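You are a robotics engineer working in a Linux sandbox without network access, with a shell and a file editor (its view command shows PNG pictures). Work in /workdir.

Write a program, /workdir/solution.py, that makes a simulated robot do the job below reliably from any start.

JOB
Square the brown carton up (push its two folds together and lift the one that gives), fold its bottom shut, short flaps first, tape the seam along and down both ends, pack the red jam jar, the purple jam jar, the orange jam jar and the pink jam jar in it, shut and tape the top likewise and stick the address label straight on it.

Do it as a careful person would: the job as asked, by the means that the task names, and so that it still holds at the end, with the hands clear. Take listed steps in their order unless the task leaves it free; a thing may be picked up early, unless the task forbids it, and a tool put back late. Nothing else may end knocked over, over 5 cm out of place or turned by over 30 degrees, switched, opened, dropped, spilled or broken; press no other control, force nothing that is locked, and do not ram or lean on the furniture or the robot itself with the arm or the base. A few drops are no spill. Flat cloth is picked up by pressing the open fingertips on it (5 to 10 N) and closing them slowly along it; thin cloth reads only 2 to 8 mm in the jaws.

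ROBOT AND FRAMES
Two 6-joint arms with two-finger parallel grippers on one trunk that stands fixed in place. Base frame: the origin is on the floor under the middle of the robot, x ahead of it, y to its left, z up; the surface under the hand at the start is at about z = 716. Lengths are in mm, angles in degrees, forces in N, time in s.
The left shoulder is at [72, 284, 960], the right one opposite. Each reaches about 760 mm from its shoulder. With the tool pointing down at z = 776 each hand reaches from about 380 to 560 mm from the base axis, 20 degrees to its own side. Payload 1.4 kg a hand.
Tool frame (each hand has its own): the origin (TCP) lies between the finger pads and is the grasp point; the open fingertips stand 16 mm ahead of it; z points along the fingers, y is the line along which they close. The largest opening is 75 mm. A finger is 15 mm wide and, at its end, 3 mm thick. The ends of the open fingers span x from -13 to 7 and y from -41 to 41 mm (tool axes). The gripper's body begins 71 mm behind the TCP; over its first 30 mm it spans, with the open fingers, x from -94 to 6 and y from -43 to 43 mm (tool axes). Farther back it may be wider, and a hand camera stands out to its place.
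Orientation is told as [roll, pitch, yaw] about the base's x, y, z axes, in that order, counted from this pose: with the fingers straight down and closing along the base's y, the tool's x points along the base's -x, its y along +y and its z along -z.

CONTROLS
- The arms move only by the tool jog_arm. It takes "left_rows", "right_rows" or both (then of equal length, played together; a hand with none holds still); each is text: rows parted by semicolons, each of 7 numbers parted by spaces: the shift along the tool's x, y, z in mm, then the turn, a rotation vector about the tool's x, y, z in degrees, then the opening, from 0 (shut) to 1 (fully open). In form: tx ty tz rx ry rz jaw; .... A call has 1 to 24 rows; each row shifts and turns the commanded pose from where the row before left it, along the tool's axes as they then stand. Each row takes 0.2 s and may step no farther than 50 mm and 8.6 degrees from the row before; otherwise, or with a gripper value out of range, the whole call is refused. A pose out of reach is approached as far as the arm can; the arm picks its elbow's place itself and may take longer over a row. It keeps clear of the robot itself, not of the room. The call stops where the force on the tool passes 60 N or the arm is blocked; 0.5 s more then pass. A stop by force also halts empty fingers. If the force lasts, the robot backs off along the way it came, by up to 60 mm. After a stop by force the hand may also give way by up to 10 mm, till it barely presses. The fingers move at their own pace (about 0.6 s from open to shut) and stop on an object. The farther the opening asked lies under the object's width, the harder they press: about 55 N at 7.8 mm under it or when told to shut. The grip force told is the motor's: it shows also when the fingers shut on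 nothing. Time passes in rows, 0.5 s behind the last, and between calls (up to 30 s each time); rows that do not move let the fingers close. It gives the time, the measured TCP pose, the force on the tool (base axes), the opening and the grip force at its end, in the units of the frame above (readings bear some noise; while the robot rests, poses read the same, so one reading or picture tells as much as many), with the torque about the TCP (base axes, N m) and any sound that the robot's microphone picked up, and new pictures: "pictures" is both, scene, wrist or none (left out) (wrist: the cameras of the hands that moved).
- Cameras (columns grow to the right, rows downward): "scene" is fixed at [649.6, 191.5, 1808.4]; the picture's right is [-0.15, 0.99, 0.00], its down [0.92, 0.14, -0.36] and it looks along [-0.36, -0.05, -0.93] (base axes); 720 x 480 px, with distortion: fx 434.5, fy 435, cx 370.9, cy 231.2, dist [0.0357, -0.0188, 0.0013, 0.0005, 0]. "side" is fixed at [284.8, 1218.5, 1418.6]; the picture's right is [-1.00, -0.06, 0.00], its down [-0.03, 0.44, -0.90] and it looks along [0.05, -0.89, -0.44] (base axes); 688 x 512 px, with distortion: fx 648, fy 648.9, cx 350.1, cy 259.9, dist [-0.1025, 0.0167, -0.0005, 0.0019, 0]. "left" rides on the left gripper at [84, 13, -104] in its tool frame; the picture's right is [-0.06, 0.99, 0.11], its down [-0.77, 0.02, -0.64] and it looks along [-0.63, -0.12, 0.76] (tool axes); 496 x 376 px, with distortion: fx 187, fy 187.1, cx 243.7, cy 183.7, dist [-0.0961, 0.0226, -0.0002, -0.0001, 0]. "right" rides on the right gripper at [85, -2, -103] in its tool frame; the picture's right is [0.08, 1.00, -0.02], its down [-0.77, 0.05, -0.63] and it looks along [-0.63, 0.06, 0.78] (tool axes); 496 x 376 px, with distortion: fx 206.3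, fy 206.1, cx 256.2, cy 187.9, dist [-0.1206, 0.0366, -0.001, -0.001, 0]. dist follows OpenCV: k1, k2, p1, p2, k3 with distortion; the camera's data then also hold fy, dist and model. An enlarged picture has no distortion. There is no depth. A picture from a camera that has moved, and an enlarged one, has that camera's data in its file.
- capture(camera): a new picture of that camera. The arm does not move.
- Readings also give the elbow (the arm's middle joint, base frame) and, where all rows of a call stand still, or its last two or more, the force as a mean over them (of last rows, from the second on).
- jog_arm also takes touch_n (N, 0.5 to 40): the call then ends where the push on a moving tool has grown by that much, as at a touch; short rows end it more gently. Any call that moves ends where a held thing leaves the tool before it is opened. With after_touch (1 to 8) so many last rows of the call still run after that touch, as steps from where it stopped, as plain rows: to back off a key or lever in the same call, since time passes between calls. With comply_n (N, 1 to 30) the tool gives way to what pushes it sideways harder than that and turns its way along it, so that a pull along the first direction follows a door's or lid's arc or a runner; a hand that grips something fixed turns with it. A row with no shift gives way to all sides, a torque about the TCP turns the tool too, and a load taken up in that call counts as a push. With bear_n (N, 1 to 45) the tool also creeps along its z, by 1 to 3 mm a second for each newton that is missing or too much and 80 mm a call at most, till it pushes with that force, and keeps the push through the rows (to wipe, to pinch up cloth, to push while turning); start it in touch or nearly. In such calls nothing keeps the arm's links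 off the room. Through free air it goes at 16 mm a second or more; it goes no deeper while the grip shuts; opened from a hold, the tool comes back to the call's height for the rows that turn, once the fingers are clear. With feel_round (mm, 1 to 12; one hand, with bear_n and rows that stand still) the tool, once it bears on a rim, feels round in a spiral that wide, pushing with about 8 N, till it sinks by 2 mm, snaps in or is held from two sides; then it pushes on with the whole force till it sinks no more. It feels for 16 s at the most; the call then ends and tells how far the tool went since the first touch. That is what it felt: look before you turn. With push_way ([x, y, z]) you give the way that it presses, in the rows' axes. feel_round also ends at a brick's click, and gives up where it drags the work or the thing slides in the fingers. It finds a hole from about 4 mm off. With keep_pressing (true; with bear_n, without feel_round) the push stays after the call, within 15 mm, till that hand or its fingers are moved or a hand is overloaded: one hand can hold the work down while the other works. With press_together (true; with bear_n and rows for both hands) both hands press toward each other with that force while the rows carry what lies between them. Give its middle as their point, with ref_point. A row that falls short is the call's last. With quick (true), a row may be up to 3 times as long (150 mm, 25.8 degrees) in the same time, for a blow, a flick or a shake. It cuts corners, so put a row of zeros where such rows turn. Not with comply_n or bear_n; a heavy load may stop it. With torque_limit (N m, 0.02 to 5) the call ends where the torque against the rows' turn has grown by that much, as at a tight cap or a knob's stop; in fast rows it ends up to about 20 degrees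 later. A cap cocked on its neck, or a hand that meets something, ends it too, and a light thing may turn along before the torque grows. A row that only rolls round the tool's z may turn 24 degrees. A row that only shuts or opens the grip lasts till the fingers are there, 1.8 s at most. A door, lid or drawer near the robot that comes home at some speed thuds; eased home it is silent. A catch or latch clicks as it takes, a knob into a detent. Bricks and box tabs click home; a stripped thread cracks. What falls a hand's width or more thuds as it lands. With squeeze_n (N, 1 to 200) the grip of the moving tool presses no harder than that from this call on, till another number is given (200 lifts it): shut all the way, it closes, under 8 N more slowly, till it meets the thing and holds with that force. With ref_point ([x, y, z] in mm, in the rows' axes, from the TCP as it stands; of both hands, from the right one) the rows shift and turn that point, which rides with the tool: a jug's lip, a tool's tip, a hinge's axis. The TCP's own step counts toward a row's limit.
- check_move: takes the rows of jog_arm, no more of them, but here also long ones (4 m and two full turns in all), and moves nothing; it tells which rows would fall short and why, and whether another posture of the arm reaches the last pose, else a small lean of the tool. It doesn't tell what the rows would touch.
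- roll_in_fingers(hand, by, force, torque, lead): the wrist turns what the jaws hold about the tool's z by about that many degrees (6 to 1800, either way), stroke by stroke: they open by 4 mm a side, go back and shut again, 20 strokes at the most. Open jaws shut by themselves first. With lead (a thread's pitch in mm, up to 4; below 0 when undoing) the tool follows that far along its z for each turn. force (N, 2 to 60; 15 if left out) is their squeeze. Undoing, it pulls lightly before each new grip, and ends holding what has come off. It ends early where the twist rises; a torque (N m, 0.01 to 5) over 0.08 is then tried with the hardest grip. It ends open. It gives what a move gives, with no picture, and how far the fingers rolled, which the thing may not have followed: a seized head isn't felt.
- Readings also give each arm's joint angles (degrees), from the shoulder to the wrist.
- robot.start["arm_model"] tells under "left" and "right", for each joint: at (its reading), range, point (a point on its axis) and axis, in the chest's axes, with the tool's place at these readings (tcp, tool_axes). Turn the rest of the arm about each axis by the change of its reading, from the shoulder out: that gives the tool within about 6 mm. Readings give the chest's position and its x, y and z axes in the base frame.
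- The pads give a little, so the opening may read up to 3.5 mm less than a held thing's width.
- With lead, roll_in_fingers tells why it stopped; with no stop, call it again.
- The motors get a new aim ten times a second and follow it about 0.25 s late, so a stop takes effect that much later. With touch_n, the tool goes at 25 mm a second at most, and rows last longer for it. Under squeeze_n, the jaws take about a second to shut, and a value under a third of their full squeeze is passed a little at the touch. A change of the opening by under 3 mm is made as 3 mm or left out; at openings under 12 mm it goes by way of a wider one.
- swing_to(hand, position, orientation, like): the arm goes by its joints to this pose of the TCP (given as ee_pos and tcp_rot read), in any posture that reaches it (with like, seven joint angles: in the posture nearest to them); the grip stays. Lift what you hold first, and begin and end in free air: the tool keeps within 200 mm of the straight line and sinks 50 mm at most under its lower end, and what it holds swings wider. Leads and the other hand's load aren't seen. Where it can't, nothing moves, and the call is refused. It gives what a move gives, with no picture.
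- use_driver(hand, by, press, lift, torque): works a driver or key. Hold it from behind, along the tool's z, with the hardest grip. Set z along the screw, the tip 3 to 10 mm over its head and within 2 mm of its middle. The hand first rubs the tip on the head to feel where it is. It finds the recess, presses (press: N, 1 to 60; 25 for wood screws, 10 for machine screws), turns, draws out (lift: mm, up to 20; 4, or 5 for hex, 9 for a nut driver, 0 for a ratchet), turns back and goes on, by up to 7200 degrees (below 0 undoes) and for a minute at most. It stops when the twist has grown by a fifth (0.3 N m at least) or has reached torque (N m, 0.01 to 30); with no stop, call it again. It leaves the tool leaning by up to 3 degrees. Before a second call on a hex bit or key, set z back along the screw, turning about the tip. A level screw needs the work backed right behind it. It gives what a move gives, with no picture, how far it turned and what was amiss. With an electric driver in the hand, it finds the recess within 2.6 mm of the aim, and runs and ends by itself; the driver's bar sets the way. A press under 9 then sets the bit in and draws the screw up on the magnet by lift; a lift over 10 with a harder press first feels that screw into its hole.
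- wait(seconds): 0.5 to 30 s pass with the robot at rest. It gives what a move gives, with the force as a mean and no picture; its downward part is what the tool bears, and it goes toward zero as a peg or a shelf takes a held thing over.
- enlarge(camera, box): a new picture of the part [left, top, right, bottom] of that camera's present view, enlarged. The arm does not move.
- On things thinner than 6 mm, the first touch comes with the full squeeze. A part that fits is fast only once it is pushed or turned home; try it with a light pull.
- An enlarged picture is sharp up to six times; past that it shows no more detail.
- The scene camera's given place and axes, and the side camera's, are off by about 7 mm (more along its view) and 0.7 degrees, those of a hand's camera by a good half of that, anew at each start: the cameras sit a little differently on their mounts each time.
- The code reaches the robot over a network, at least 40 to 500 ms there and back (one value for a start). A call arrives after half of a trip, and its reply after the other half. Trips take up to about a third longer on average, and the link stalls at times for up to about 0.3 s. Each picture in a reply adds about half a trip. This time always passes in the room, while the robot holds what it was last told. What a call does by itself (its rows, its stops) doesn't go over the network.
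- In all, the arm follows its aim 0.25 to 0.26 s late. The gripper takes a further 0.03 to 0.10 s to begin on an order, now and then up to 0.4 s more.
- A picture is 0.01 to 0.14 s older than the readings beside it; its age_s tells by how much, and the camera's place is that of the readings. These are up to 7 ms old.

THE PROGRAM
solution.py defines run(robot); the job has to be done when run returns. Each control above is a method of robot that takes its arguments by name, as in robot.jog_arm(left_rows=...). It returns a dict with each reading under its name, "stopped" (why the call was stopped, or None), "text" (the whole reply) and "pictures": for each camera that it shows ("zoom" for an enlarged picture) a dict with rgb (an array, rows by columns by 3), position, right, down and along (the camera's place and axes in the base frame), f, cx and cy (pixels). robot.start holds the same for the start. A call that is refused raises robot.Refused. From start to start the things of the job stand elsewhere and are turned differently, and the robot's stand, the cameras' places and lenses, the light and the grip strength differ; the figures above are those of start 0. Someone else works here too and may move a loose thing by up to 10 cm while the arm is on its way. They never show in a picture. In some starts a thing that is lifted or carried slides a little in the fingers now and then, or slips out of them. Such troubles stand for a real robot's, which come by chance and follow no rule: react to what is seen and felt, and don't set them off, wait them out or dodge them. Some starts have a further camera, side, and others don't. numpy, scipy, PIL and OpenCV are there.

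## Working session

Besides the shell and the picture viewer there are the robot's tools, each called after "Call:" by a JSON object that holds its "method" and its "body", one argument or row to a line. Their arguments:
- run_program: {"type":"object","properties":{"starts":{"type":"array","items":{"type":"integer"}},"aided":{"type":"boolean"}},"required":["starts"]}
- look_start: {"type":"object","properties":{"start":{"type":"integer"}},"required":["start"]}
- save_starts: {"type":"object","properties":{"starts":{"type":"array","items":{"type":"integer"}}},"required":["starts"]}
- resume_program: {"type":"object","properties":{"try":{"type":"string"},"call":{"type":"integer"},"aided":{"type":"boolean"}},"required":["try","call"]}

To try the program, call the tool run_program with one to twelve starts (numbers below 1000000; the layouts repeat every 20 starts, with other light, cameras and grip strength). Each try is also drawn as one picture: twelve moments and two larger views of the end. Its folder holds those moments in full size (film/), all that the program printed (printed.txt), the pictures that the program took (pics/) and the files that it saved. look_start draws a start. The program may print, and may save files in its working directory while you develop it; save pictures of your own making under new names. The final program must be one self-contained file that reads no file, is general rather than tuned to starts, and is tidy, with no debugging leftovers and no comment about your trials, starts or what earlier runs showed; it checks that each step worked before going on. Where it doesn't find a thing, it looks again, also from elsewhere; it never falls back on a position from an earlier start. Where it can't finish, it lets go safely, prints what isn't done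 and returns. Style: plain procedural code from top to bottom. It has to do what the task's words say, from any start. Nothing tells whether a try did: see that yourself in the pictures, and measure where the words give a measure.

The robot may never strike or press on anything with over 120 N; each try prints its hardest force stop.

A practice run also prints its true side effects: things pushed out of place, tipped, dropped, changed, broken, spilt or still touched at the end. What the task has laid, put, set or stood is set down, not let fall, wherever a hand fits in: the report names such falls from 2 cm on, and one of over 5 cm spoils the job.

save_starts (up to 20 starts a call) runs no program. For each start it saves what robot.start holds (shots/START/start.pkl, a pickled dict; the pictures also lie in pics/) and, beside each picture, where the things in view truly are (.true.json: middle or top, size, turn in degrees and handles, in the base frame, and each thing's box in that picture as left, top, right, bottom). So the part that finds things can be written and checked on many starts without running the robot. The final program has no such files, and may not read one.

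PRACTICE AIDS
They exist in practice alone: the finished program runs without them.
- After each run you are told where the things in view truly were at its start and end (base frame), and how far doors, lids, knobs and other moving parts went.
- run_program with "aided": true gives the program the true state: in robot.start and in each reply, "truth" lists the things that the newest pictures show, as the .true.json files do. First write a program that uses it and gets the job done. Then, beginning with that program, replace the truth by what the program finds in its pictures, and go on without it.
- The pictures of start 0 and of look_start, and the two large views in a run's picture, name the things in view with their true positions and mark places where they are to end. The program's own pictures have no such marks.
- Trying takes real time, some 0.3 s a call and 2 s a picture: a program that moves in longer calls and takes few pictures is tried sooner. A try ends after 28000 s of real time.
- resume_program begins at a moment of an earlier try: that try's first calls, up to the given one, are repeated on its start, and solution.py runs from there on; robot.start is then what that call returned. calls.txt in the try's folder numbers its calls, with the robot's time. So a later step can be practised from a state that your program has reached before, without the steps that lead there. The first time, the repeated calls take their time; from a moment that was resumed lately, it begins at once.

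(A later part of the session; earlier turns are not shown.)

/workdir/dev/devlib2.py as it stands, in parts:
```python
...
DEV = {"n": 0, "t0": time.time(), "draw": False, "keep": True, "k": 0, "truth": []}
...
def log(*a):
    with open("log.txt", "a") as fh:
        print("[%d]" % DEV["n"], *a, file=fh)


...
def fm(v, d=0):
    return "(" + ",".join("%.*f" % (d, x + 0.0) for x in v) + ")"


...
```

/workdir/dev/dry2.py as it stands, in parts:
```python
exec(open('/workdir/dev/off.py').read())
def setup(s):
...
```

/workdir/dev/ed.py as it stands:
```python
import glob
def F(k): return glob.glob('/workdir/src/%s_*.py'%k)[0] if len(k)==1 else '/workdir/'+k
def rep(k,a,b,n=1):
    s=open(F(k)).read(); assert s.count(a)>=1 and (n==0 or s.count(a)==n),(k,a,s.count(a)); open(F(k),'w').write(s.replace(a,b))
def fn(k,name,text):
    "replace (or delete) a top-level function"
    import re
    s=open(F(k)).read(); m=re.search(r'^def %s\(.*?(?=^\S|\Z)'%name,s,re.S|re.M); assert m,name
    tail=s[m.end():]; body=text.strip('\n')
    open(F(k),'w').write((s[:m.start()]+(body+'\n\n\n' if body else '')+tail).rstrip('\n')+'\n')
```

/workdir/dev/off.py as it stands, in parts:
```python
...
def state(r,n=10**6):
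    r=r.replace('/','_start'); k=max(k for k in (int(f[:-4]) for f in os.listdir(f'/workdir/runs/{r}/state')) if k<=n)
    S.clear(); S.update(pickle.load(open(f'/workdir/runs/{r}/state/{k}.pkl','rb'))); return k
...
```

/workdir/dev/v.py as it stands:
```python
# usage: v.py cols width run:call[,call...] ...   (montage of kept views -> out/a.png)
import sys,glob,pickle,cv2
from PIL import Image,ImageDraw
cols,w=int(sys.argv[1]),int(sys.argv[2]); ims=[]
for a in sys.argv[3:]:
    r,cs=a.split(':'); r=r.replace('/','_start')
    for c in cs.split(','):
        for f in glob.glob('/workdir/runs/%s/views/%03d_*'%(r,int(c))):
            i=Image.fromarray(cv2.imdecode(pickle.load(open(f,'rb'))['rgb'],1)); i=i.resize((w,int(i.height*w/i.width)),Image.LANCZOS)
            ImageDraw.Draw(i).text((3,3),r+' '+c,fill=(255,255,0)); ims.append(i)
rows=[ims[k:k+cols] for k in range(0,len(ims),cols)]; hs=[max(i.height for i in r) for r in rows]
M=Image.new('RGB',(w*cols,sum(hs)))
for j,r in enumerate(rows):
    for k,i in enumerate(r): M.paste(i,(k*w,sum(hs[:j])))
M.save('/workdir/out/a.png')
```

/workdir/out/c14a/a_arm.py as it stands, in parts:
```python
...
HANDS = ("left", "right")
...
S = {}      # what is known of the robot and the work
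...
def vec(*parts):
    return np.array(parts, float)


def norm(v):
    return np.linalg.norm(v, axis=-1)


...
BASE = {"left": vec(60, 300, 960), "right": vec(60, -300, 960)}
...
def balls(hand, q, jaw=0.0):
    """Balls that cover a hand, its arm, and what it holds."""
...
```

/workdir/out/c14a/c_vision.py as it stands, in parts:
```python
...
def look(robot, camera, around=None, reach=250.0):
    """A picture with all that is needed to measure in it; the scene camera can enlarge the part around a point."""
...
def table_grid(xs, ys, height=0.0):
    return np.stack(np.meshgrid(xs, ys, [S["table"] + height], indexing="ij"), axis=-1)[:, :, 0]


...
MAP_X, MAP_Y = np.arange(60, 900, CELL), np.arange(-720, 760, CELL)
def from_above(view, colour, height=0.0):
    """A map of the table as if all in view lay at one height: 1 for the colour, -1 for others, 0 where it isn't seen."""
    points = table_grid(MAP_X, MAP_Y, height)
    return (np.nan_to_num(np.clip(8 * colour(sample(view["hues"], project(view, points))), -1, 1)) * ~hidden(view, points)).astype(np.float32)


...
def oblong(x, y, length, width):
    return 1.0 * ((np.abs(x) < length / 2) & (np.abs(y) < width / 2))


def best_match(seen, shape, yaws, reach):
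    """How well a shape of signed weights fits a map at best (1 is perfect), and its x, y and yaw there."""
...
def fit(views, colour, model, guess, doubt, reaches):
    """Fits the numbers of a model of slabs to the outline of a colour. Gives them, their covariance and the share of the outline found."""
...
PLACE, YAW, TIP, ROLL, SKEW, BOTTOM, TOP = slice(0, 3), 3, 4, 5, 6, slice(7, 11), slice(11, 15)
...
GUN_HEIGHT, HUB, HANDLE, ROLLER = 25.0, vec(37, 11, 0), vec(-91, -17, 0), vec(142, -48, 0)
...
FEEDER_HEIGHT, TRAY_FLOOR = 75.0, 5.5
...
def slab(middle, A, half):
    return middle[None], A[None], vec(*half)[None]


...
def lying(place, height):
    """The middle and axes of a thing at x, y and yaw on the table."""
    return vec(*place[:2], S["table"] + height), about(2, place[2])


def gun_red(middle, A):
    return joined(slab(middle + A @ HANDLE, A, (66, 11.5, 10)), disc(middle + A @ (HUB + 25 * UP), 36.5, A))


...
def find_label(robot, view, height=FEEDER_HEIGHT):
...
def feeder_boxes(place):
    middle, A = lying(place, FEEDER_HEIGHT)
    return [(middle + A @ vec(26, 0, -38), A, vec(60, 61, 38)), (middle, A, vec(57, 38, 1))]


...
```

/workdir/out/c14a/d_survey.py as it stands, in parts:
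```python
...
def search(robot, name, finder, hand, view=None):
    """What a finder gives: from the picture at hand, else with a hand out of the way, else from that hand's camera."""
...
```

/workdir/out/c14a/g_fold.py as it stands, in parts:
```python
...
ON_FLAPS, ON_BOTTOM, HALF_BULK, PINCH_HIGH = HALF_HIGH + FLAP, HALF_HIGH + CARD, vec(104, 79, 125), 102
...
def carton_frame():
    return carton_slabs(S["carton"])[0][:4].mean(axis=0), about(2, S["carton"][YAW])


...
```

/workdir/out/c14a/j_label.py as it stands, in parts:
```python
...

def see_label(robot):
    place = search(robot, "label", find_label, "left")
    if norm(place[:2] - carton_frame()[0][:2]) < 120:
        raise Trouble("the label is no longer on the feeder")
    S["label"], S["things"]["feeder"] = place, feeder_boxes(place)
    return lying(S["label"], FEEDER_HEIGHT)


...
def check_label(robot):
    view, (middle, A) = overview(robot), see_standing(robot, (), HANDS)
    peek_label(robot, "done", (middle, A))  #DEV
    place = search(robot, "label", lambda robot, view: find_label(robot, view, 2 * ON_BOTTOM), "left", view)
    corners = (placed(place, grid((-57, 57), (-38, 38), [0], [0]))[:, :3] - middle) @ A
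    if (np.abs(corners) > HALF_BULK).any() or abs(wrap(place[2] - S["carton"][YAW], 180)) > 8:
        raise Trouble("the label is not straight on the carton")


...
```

```bash
cd /workdir && sed -n '/^def find_flat/,$p' src/c_vision.py | sed -n '/^GUN\|^HUB\|^def find_gun/,/^def gun_boxes/p' | head -50; grep -h "\] gun (" runs/090_start*/log.txt | awk '{print $4}' | sort | uniq -c | tr '\n' ' ' | tr -s ' '; echo; grep -h "\] label (" runs/0{89,90}_start*/log.txt | awk '{print $4"/"$5}' | sort | uniq -c | tr '\n' ' ' | tr -s ' '; python3 dev/v.py 3 400 090/56:267,270,271 >/dev/null
```

```text
GUN_HEIGHT, HUB, HANDLE, ROLLER = 25.0, vec(37, 11, 0), vec(-91, -17, 0), vec(142, -48, 0)
GUN_BALLS = np.array([(x, -17, 0, 17) for x in range(-145, -20, 24)] + [(37 + 27 * cos(k), 11 + 27 * sin(k), 2, 30) for k in range(0, 360, 45)]
                     + [(-25, -20, -8, 20), (70, -42, -8, 20), (105, -25, 0, 24), (128, -52, 0, 25), (138, -42, 0, 22)], float)
FEEDER_HEIGHT, TRAY_FLOOR = 75.0, 5.5
JAR_SHAPE = 2.84       # a jar's height over its lid's radius


def joined(*parts):
    return tuple(map(np.concatenate, zip(*parts)))


def slab(middle, A, half):
    return middle[None], A[None], vec(*half)[None]


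def disc(middle, radius, A=np.eye(3)):
    return np.tile(middle, (8, 1)), A @ about(2, np.arange(0, 180, 22.5)), np.tile(vec(radius, radius / 5, 0.1), (8, 1))


def lying(place, height):
    """The middle and axes of a thing at x, y and yaw on the table."""
    return vec(*place[:2], S["table"] + height), about(2, place[2])


def gun_red(middle, A):
    return joined(slab(middle + A @ HANDLE, A, (66, 11.5, 10)), disc(middle + A @ (HUB + 25 * UP), 36.5, A))


def gun_boxes(place):
def find_gun(robot, view):
    def shape(x, y):
        off = np.hypot(x - HUB[0], y - HUB[1])
        return 1.5 * (off < 36) - 0.5 * (off < 52) + 2 * oblong(x + 91, y + 17, 130, 24) - 0.5 * oblong(x + 91, y + 17, 150, 56)

    score, place = best_match(from_above(view, red, 38), shape, np.arange(-180, 180, 5), 172)
    if score > 0.45:
        near = look(robot, "scene", lying(place, 30)[0], 190) if view["camera"] == "scene" else view
        place, _, share = fit([near], red, lambda x: gun_red(*lying(x, GUN_HEIGHT)), place, vec(10, 10, 5), (10, 5, 3))
        log("gun", fm(place, 1), "%.2f %.2f" % (score, share))  #DEV
        return place if share > 0.5 else None


def find_label(robot, view, height=FEEDER_HEIGHT):
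    score, place = best_match(from_above(view, white, height), lambda x, y: 1.7 * oblong(x, y, 114, 76) - 0.7 * oblong(x, y, 146, 112),
                              np.arange(-85, 95, 5), 96)
    if score > 0.45:
        near = look(robot, "scene", lying(place, height)[0], 120) if view["camera"] == "scene" else view
        place, _, share = fit([near], white, lambda x: slab(*lying(x, height), (57, 38, 0.1)), place, vec(10, 10, 5), (8, 4, 3))
        log("label", fm(place, 1), "%.2f %.2f" % (score, share))  #DEV
        return place if share > 0.5 else None
 1 0.47 1 0.48 11 0.49 1 0.50 2 0.51 1 0.52 4 0.53 2 0.54 4 0.55 1 0.56 2 0.57 1 0.59 5 0.60 2 0.61 5 0.63 2 0.64 4 0.65 3 0.66 1 0.67 1 0.80 3 0.81 1 0.82 2 0.83 6 0.84 2 0.85 5 0.87 4 0.88 5 0.89 2 0.90 8 0.91 2 0.92 2 0.95 
 1 0.57/0.45 1 0.58/0.45 1 0.61/0.57 8 0.64/0.57 1 0.65/0.50 2 0.66/0.45 1 0.66/0.70 3 0.67/0.48 1 0.69/0.50 8 0.70/0.57 1 0.74/1.00 1 0.75/1.00 1 0.76/0.97 2 0.78/1.00 8 0.80/0.98 1 0.83/1.00 1 0.84/1.00 3 0.85/1.00 1 0.88/0.82 5 0.88/1.00 1 0.89/0.80 1 0.89/0.95 1 0.89/1.00 8 0.90/1.00 1 0.91/0.80 11 0.91/1.00 4 0.92/1.00 1 0.93/0.95 1 0.93/0.98 8 0.93/1.00 8 0.94/1.00 8 0.95/1.00 2 0.96/1.00 
```

View /workdir/out/a.png

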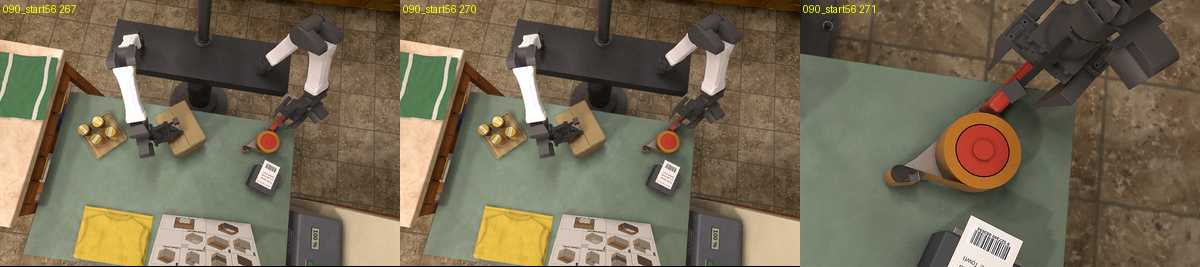

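```bash
cd /workdir && cat > /tmp/e3.py <<'P'
exec(open('/workdir/dev/ed.py').read())
rep('c','''        place, _, share = fit([near], red, lambda x: gun_red(*lying(x, GUN_HEIGHT)), place, vec(10, 10, 5), (10, 5, 3))
        log("gun", fm(place, 1), "%.2f %.2f" % (score, share))  #DEV
        return place if share > 0.5 else None''','''        place, cover, share = fit([near], red, lambda x: gun_red(*lying(x, GUN_HEIGHT)), place, vec(10, 10, 5), (10, 5, 3))
        log("gun", fm(place, 1), "%.2f %.2f %.2f" % (score, share, cover[2, 2]))  #DEV
        return place if share > 0.6 and cover[2, 2] < 1 else None''')
rep('c','''np.arange(-180, 180, 5), 172)
    if score > 0.45:''','''np.arange(-180, 180, 5), 172)
    if score > 0.55:''')
fn('c','find_label','''def find_label(robot, view, height=FEEDER_HEIGHT, around=None):
    """The label's place at a height; once it has been seen, it is sought only around where it should be."""
    seen, around = from_above(view, white, height), S.get("label") if around is None else around
    if around is not None:
        seen[norm(table_grid(MAP_X, MAP_Y)[..., :2] - around[:2]) > 185] = -1
    score, place = best_match(seen, lambda x, y: 1.7 * oblong(x, y, 114, 76) - 0.7 * oblong(x, y, 146, 112), np.arange(-85, 95, 5), 96)
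    if score > 0.55:
        near = look(robot, "scene", lying(place, height)[0], 120) if view["camera"] == "scene" else view
        place, _, share = fit([near], white, lambda x: slab(*lying(x, height), (57, 38, 0.1)), place, vec(10, 10, 5), (8, 4, 3))
        log("label", fm(place, 1), "%.2f %.2f" % (score, share))  #DEV
        return place if share > 0.72 else None
''')
fn('j','see_label','''def see_label(robot):
    S["label"] = search(robot, "label", find_label, "left")
    S["things"]["feeder"] = feeder_boxes(S["label"])
    return lying(S["label"], FEEDER_HEIGHT)
''')
rep('j','find_label(robot, view, 2 * ON_BOTTOM)','find_label(robot, view, 2 * ON_BOTTOM, middle)')
P
python3 /tmp/e3.py; ./mk; f() { dev/t 090 "$@" | sed 's/ ytrs ([-0-9,]*)//; s/([-0-9_,]*)(/(/; s/ ERR.*//; s/  */ /g; s/ hand : row [0-9]* //; s/the arm would meet the other arm/MEET/' | cut -c1-150; }; echo 51; f 51 1 8; echo 42; f 42 1 6; f 42 2 12; echo 43; f 43 1 14; echo 53; f 53 1 10; echo 55; f 55 1 12
```

```text
51
[175] @ short (333,4,852) y42 sk90 (-35,93,0,93) L(383,-43,171) F(0,0,-6) g75 R(304,-144,268) F(-1,0,2) g42
[177] see 2 (334,2,853) y41 sk90 (-37,88,2,91) (0.79,0.78)
[184] @ bent (331,5,852) y42 sk90 (-35,95,19,95) L(381,-41,170) F(0,0,-6) g75 R(329,-165,241) F(-3,-1,2) g38
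[184] ~lean r 8
[187] ~lean r 8
[189] fold 66 F8.5 lag 5 (-35,99,40,95) at (1,16,-1) r(2,-54,80) l(4,-11,45) F(1,5,-11) F(-1,-2,-5)
[193] @ out (314,36,852) y39 sk90 (-34,80,15,79) L(285,58,273) F(1,-1,-1) g0 R(402,-100,129) F(0,1,-1) g0
[193] flat (17,19,48)
[193] TROUBLE the long flap has slipped from the finger shut_and_tape:2189 fold_flaps:1737
42
[187] ~lean r 12
[189] ~lean r 8
[192] fold 66 F8.5 lag 2 (0,102,42,98) at (0,17,1) r(-1,-58,73) l(5,-10,39) F(2,5,-10) F(-1,-2,-3)
[193] !! HANDS 3 / 29 -12
[196] @ out (368,114,842) y40 sk90 (0,61,6,63) L(364,117,286) F(-1,1,1) g0 R(460,-19,111) F(0,0,0) g0
[196] flat (18,18,67)
[196] TROUBLE the long flap has slipped from the finger shut_and_tape:2189 fold_flaps:1737
[283] gun (374.2,538.4,-51.7) 0.92 0.91
[288] @ taken gun (374,533,782) y-51 t1 in hand (5,0,5) g21.8 []
[291] !! ARMS 11 / 12 -8
[292] >> left(row 10: MEET; short by 6.0 mm and 1.0 degrees)
[292] !! ARMS 1 / 2 -8
[293] >> left(row 1: MEET; short by 13.0 mm and 2.0 degrees)
[293] !! ARMS 3 / 4 -13
[294] >> left(row 1: MEET; short by 9.0 mm and 1.0 degrees)
[294] !! ARMS 2 / 3 -13
[295] >> left(row 1: MEET; short by 16.0 mm and 2.0 degrees)
[295] !! ARMS 1 / 2 -13
[296] >> left(row 1: MEET; short by 23.0 mm and 3.0 degrees)
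[296] TROUBLE row 1 (row 1: MEET; short by 23.0 mm and 3.0 degrees) shut_and_tape:2190 tape_seam:1878 tape_near_half:1841 home_in:1164 work:1141 move:
43
[201] flat (-2,3,0)
[203] see 2 (338,30,853) y43 sk90 (-36,91,90,91) (0.61,0.61)
[207] fold 24 F4.0 lag 4 (26,90,90,90) at (-1,5,-3) l(-3,57,100) r(1,-34,55) F(0,-3,-2) F(1,5,-14)
[209] fold 58 F4.4 lag -1 (59,90,90,90) at (-1,4,-3) l(-2,34,79) r(1,-34,55) F(0,-4,-5) F(1,3,-14)
[211] fold 88 F4.3 lag -5 (89,90,90,90) at (-2,4,-3) l(-3,26,54) r(1,-35,55) F(0,-3,-6) F(1,1,-15)
[214] see 1 (336,27,853) y41 sk87 (90,90,90,90) (0.72,0.72)
[219] @ held (336,30,850) y41 sk88 (88,90,90,90) L(334,31,247) F(-1,1,1) g0 R(408,-4,176) F(0,1,-16) g0
[220] see 1 (335,29,853) y38 sk85 (90,90,90,90) (0.94)
[223] gun (562.0,405.7,-60.7) 0.60 0.76
[226] gun (561.6,405.6,-60.2) 0.49 0.82
[231] @ taken gun (554,402,788) y-60 t1 in hand (-2,-3,-3) g21.9 []
[235] >> left(row 5: MEET; short by 6.0 mm and 0.0 degrees)
[236] >> left(row 1: MEET; short by 14.0 mm and 1.0 degrees)
[237] >> left(row 1: MEET; short by 22.0 mm and 2.0 degrees)
[237] TROUBLE row 1 (row 1: MEET; short by 22.0 mm and 2.0 degrees) shut_and_tape:2190 tape_seam:1878 tape_near_half:1841 home_in:1153 work:1141 move:
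53
[152] see 3 (349,90,837) y40 sk91 (-33,-1,-2,-1) (0.83)
[157] fold 24 F5.0 lag -3 (-35,0,0,24) at (-1,-1,-1) r(-77,-8,110) l(100,10,101) F(5,0,-3) F(-4,-1,-6)
[159] fold 58 F4.7 lag 0 (-35,0,0,56) at (-1,-1,-1) r(-49,-10,86) l(100,10,101) F(4,0,-6) F(-2,0,-5)
[161] fold 92 F4.7 lag 0 (-35,0,0,92) at (-1,-1,-1) r(-38,-10,48) l(103,11,102) F(2,0,-6) F(0,0,-6)
[165] @ near (343,81,836) y38 sk91 (-35,0,0,103) L(448,87,232) F(0,0,1) g75 R(342,-34,181) F(5,4,-15) g41
[167] fold 24 F4.5 lag -18 (-35,12,0,103) at (-21,-3,-1) l(93,17,102) r(-38,-8,68) F(-3,0,-2) F(5,0,-8)
[169] fold 58 F2.7 lag -9 (-35,2,0,122) at (-61,-2,-1) l(104,14,74) r(-19,-10,44) F(-1,0,0) F(2,0,-5)
[171] fold 90 F2.0 lag 7 (-35,0,0,130) at (-71,-4,-1) l(109,15,56) r(-19,-10,33) F(0,-2,-5) F(1,0,-4)
[172] see 1 (292,40,837) y41 sk90 (-32,83,-2,90) (0.23,0.81)
[172] off -71
[172] TROUBLE the fingers do not come down on both short flaps shut_and_tape:2189 fold_flaps:1729 fold_short_flaps:1692
55
[185] fold 58 F3.7 lag -1 (-39,56,0,55) at (0,1,-2) l(54,8,84) r(-69,-14,75) F(-3,0,-3) F(13,1,-17)
[187] fold 90 F3.5 lag 12 (-39,76,0,61) at (0,0,-1) l(50,9,64) r(-70,-16,74) F(0,-2,-7) F(11,1,-17)
[189] fold 90 F6.0 lag 9 (-39,78,0,63) at (0,0,-2) l(51,10,61) r(-70,-15,74) F(-1,-1,-8) F(11,1,-17)
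[191] fold 90 F7.9 lag 6 (-39,82,0,66) at (0,0,-2) l(52,10,57) r(-70,-15,74) F(-1,-1,-9) F(11,1,-17)
[192] see 1 (402,90,836) y36 sk90 (-38,84,0,91) (1.00)
[192] off -12
[194] see 1 (403,90,836) y36 sk90 (-38,84,0,90) (1.00)
[194] off -12
[196] see 1 (403,90,836) y36 sk91 (-38,84,0,90) (1.00)
[196] off -10
[198] see 1 (402,90,836) y36 sk90 (-38,84,0,90) (1.00)
[198] off 23
[198] TROUBLE the fingers do not come down on both short flaps shut_and_tape:2189 fold_flaps:1729 fold_short_flaps:1692
```

```bash
cd /workdir && cat > /tmp/g.py <<'P'
exec(open('/workdir/dev/off.py').read())
import glob
def gap(q):
    one,two=(balls(h,q[h],0 if h=='right' else .29)-(*S["base"][h][0]-BASE[h],0) for h in HANDS)
    D=norm(one[:34,None,:3]-two[None,:34,:3])-one[:34,None,3]-two[None,:34,3]; D[:19,:19]=999
    return round(D.min()),tuple(int(k) for k in np.unravel_index(D.argmin(),D.shape))
for r in ['090/%d'%s for s in (42,43,44,45,54,55,57,59,60,56)]:
    L=open('/workdir/runs/%s/log.txt'%r.replace('/','_start')).read().split('\n'); o=[]; last=0
    for l in L:
        if 'meet the other' in l and '>>' in l or '@ press' in l:
            n=int(l[1:l.index(']')])
            if n-last>3:
                state(r,n); m,A=carton_frame()
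                o.append(('M' if 'meet' in l else '')+str(n)+':%d%s'%gap(S['sent'])+fm(np.r_[m[:2],S['carton'][YAW]]-S['spot']))
            last=n
    print(r,fm(S['spot']),' '.join(o[:5]).replace(', ',','))
P
python3 /tmp/g.py; for s in 34 38 40; do dev/l 087 0 $s | grep -A4 "@ bent" | grep -E "fold|out" | sed 's/ ytrs ([-0-9,]*)//; s/([-0-9_,]*)(/(/; s/ L(.*//; s/  */ /g' | head -3| cut -c1-120; done
```

```text
090/42 (450,20,36) M292:-1(4,26)(-5,8,4) 366:35(4,26)(-6,12,1) 663:40(4,26)(-0,4,-1)
090/43 (400,-30,36) M235:12(4,26)(-13,3,2) M310:10(4,26)(-3,-0,1) 380:33(7,26)(5,5,1) 670:41(7,26)(7,5,0)
090/44 (410,-40,32) 227:35(4,26)(-8,1,-3) 532:48(7,26)(-0,-0,-1)
090/45 (420,10,32) 243:39(4,26)(-9,8,-1) 525:45(4,26)(-2,-2,-1)
090/54 (450,-10,32) 246:36(4,26)(-22,16,1)
090/55 (450,30,36) 287:34(4,26)(-11,10,1) 563:33(4,26)(-1,1,-0)
090/57 (420,-40,28) 231:36(4,26)(-6,6,1) 273:73(4,26)(-16,5,3) 345:47(4,26)(-1,21,-1) 644:47(7,26)(1,10,3) 690:82(4,26)(-1,11,6)
090/59 (450,30,32) 233:31(4,26)(-15,6,2) 515:29(4,26)(-4,0,2)
090/60 (410,10,36) 246:29(5,26)(-12,5,5) 291:57(4,26)(-15,2,8) 367:38(4,26)(-3,13,-0) 458:37(4,26)(-10,24,2) 744:50(7,26)(-6,-1,1)
090/56 (430,-40,32) 247:26(7,26)(-21,3,7)
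[192] fold 56 F4.0 lag 5 (-39,100,47,98) at (2,2,-1) r(0,-35,91) l(4,10,43) F(2,4,-4) F(0,-2,-5)
[202] fold 56 F4.0 lag 6 (0,104,43,101) at (0,5,-3) r(3,-35,94) l(5,10,40) F(2,3,-4) F(-1,-2,-4)
[206] fold 56 F4.0 lag 5 (-34,98,45,96) at (0,6,-2) r(0,-36,94) l(4,7,45) F(1,3,-4) F(-1,-2,-5)
[209] @ out (345,90,839) y40 sk89 (-34,90,86,89)
[468] fold 56 F4.0 lag 6 (-2,97,47,96) at (0,-1,-2) r(2,-35,91) l(2,12,45) F(1,5,-4) F(0,-2,-5)
```

```bash
cd /workdir && cat > dev/f <<'P'
#!/bin/bash
# usage: f run start nth before [after]   (terse log round the nth TROUBLE)
cd /workdir; dev/t "$@" | grep -v "~lean\|HANDS" | sed 's/ ytrs ([-0-9,]*)//; s/([-0-9_,]*)(/(/; s/ ERR.*//; s/  */ /g; s/ hand : row [0-9]* //; s/the arm would meet the other arm/MEET/; s/shut_and_tape:[0-9]* //; s/ g2[12]\..*//' | cut -c1-150
P
chmod +x dev/f; echo 54; dev/f 090 54 1 7; dev/f 090 54 3 4; echo 44; dev/f 090 44 1 5; echo 57;  dev/l 090 0 57 | grep -E "@ (press|taken|half|wall)|TROUBLE" | sed 's/ g2[12]\..//; s/ R (.*) / /; s/ F (.*) / /; s/shut_and_tape:[0-9]* //' | tr -d "'" | cut -c1-135 | head -24
```

```text
54
[447] see 3 (406,52,766) y29 t89 r0 sk89 (2,1,1,-1) (0.94)
[451] see 3 (407,51,765) y28 t88 r0 sk88 (3,1,-2,-1) (0.84)
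[456] fold 24 F5.0 lag 14 (3,0,1,2) at (-1,1,-2) r(-102,-14,88) l(98,10,102) F(6,0,-1) F(-4,0,-6)
[458] fold 24 F6.4 lag 13 (3,1,1,2) at (-1,1,-2) r(-102,-14,89) l(97,9,102) F(8,0,-2) F(-6,0,-6)
[460] fold 24 F7.7 lag 12 (3,1,1,2) at (-1,1,-2) r(-102,-13,88) l(96,9,102) F(8,0,-2) F(-7,0,-5)
[462] fold 24 F8.8 lag 10 (3,1,1,2) at (-1,1,-2) r(-102,-13,88) l(96,9,102) F(9,0,-2) F(-8,-1,-6)
[464] fold 58 F9.8 lag -57 (3,1,1,2) at (-1,1,-2) r(-104,-13,49) l(97,9,102) F(10,0,-9) F(-5,0,-5)
[464] TROUBLE the flap does not fold fold_flaps:1729 fold_short_flaps:1677 crease_near_flap:1667 fold:1657
[503] see 3 (436,72,767) y30 t89 r0 sk89 (2,2,2,14) (0.85)
[510] see 3 (435,71,767) y30 t89 r0 sk90 (2,2,1,14) (0.86)
[513] TROUBLE the carton does not stand square set_right:1531
44
[432] fold 24 F5.0 lag -5 (1,0,1,24) at (0,1,-2) r(-76,-14,109) l(98,8,102) F(4,1,-1) F(-4,0,-5)
[434] fold 58 F4.5 lag -2 (1,0,1,57) at (0,1,-2) r(-48,-14,85) l(99,8,102) F(2,0,-4) F(-2,0,-5)
[436] fold 92 F4.1 lag 0 (1,0,1,92) at (0,1,-2) r(-37,-14,49) l(103,10,102) F(1,0,-5) F(0,0,-5)
[440] @ near (371,25,778) y31 sk90 (1,0,1,81) L(473,9,156) F(0,0,1) g75 R(362,-86,114) F(1,1,-11) g41
[442] fold 24 F4.5 lag -23 (1,26,1,88) at (0,1,-2) l(78,9,101) r(-47,-13,78) F(-5,1,0) F(2,1,-7)
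[442] TROUBLE the flap does not fold fold_flaps:1729 fold_short_flaps:1684 fold:1657
57
[71] @ taken gun (429,184,786) y0 t0 in hand (10,-2,0) []
[224] @ taken gun (578,372,785) y-62 t1 in hand (3,-3,2) []
[231] @ press gun (-151,1,145) y3 t90 carton (-8,-1,-1) y-1 in hand (10,6,7) roller (-115,1,7) []
[235] @ half gun (-57,4,212) y7 t92 carton (-3,-1,-6) y-2 in hand (7,2,6) roller (-41,0,62) [rip, rip, rip]
[242] @ wall gun (213,-2,153) y-2 t90 carton (-2,2,-6) y0 in hand (7,-8,9) roller (116,2,42) []
[266] @ taken gun (573,379,786) y-60 t1 in hand (3,-3,1) [rip, snap]
[273] @ press gun (-155,0,144) y2 t90 carton (-7,-5,-1) y-3 in hand (10,5,7) roller (-115,5,7) [rip, snap]
[275] TROUBLE the hand is held back tape_seam:1878 tape_near_half:1848 home_in:1166
[339] @ taken gun (569,377,784) y-61 t2 in hand (5,-3,-2) [snap]
[345] @ press gun (-152,0,147) y5 t90 carton (-8,0,-1) y0 in hand (11,6,4) roller (-116,4,10) [snap]
[348] @ half gun (-65,0,212) y6 t91 carton (0,-1,-8) y-2 in hand (9,2,2) roller (-48,1,62) [rip]
[356] @ wall gun (212,-3,155) y-1 t90 carton (-4,2,-7) y0 in hand (9,-8,7) roller (116,1,43) [rip, rip]
[636] @ taken gun (576,380,784) y-61 t1 in hand (6,-3,-4) [snap]
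[644] @ press gun (-150,1,142) y-8 t89 carton (-9,-1,-1) y0 in hand (14,6,1) roller (-115,5,8) [snap, rip]
[651] @ half gun (-60,1,211) y5 t91 carton (-4,-2,-9) y0 in hand (11,2,1) roller (-45,0,62) [rip, rip]
[659] @ wall gun (210,-8,157) y-3 t89 carton (-4,-1,-9) y2 in hand (10,-7,4) roller (116,1,42) [rip]
[681] @ taken gun (576,380,784) y-61 t1 in hand (6,-3,-4) [snap, rip, snap, rip]
[690] @ press gun (-150,0,142) y-9 t89 carton (-8,-2,0) y0 in hand (12,6,1) roller (-115,5,7) [rip, snap, rip, rip]
[697] @ half gun (-64,1,212) y5 t91 carton (-1,-4,-9) y-2 in hand (10,2,0) roller (-46,1,62) [rip, rip, rip]
[704] @ wall gun (211,-6,154) y-2 t89 carton (-3,-2,-8) y2 in hand (8,-8,4) roller (115,2,40) [rip]
[725] @ taken gun (571,379,785) y-61 t1 in hand (6,-3,-4) [rip, snap, rip, snap]
[734] @ press gun (-152,6,139) y-13 t89 carton (-8,-8,0) y-1 in hand (15,6,2) roller (-115,5,7) [rip, snap, rip, snap]
[741] @ half gun (-66,9,212) y7 t91 carton (-1,-11,-10) y-3 in hand (11,2,2) roller (-47,1,62) [rip, rip]
[748] @ wall gun (209,-2,157) y-3 t89 carton (-4,-7,-9) y2 in hand (10,-8,5) roller (115,2,41) [rip]
```

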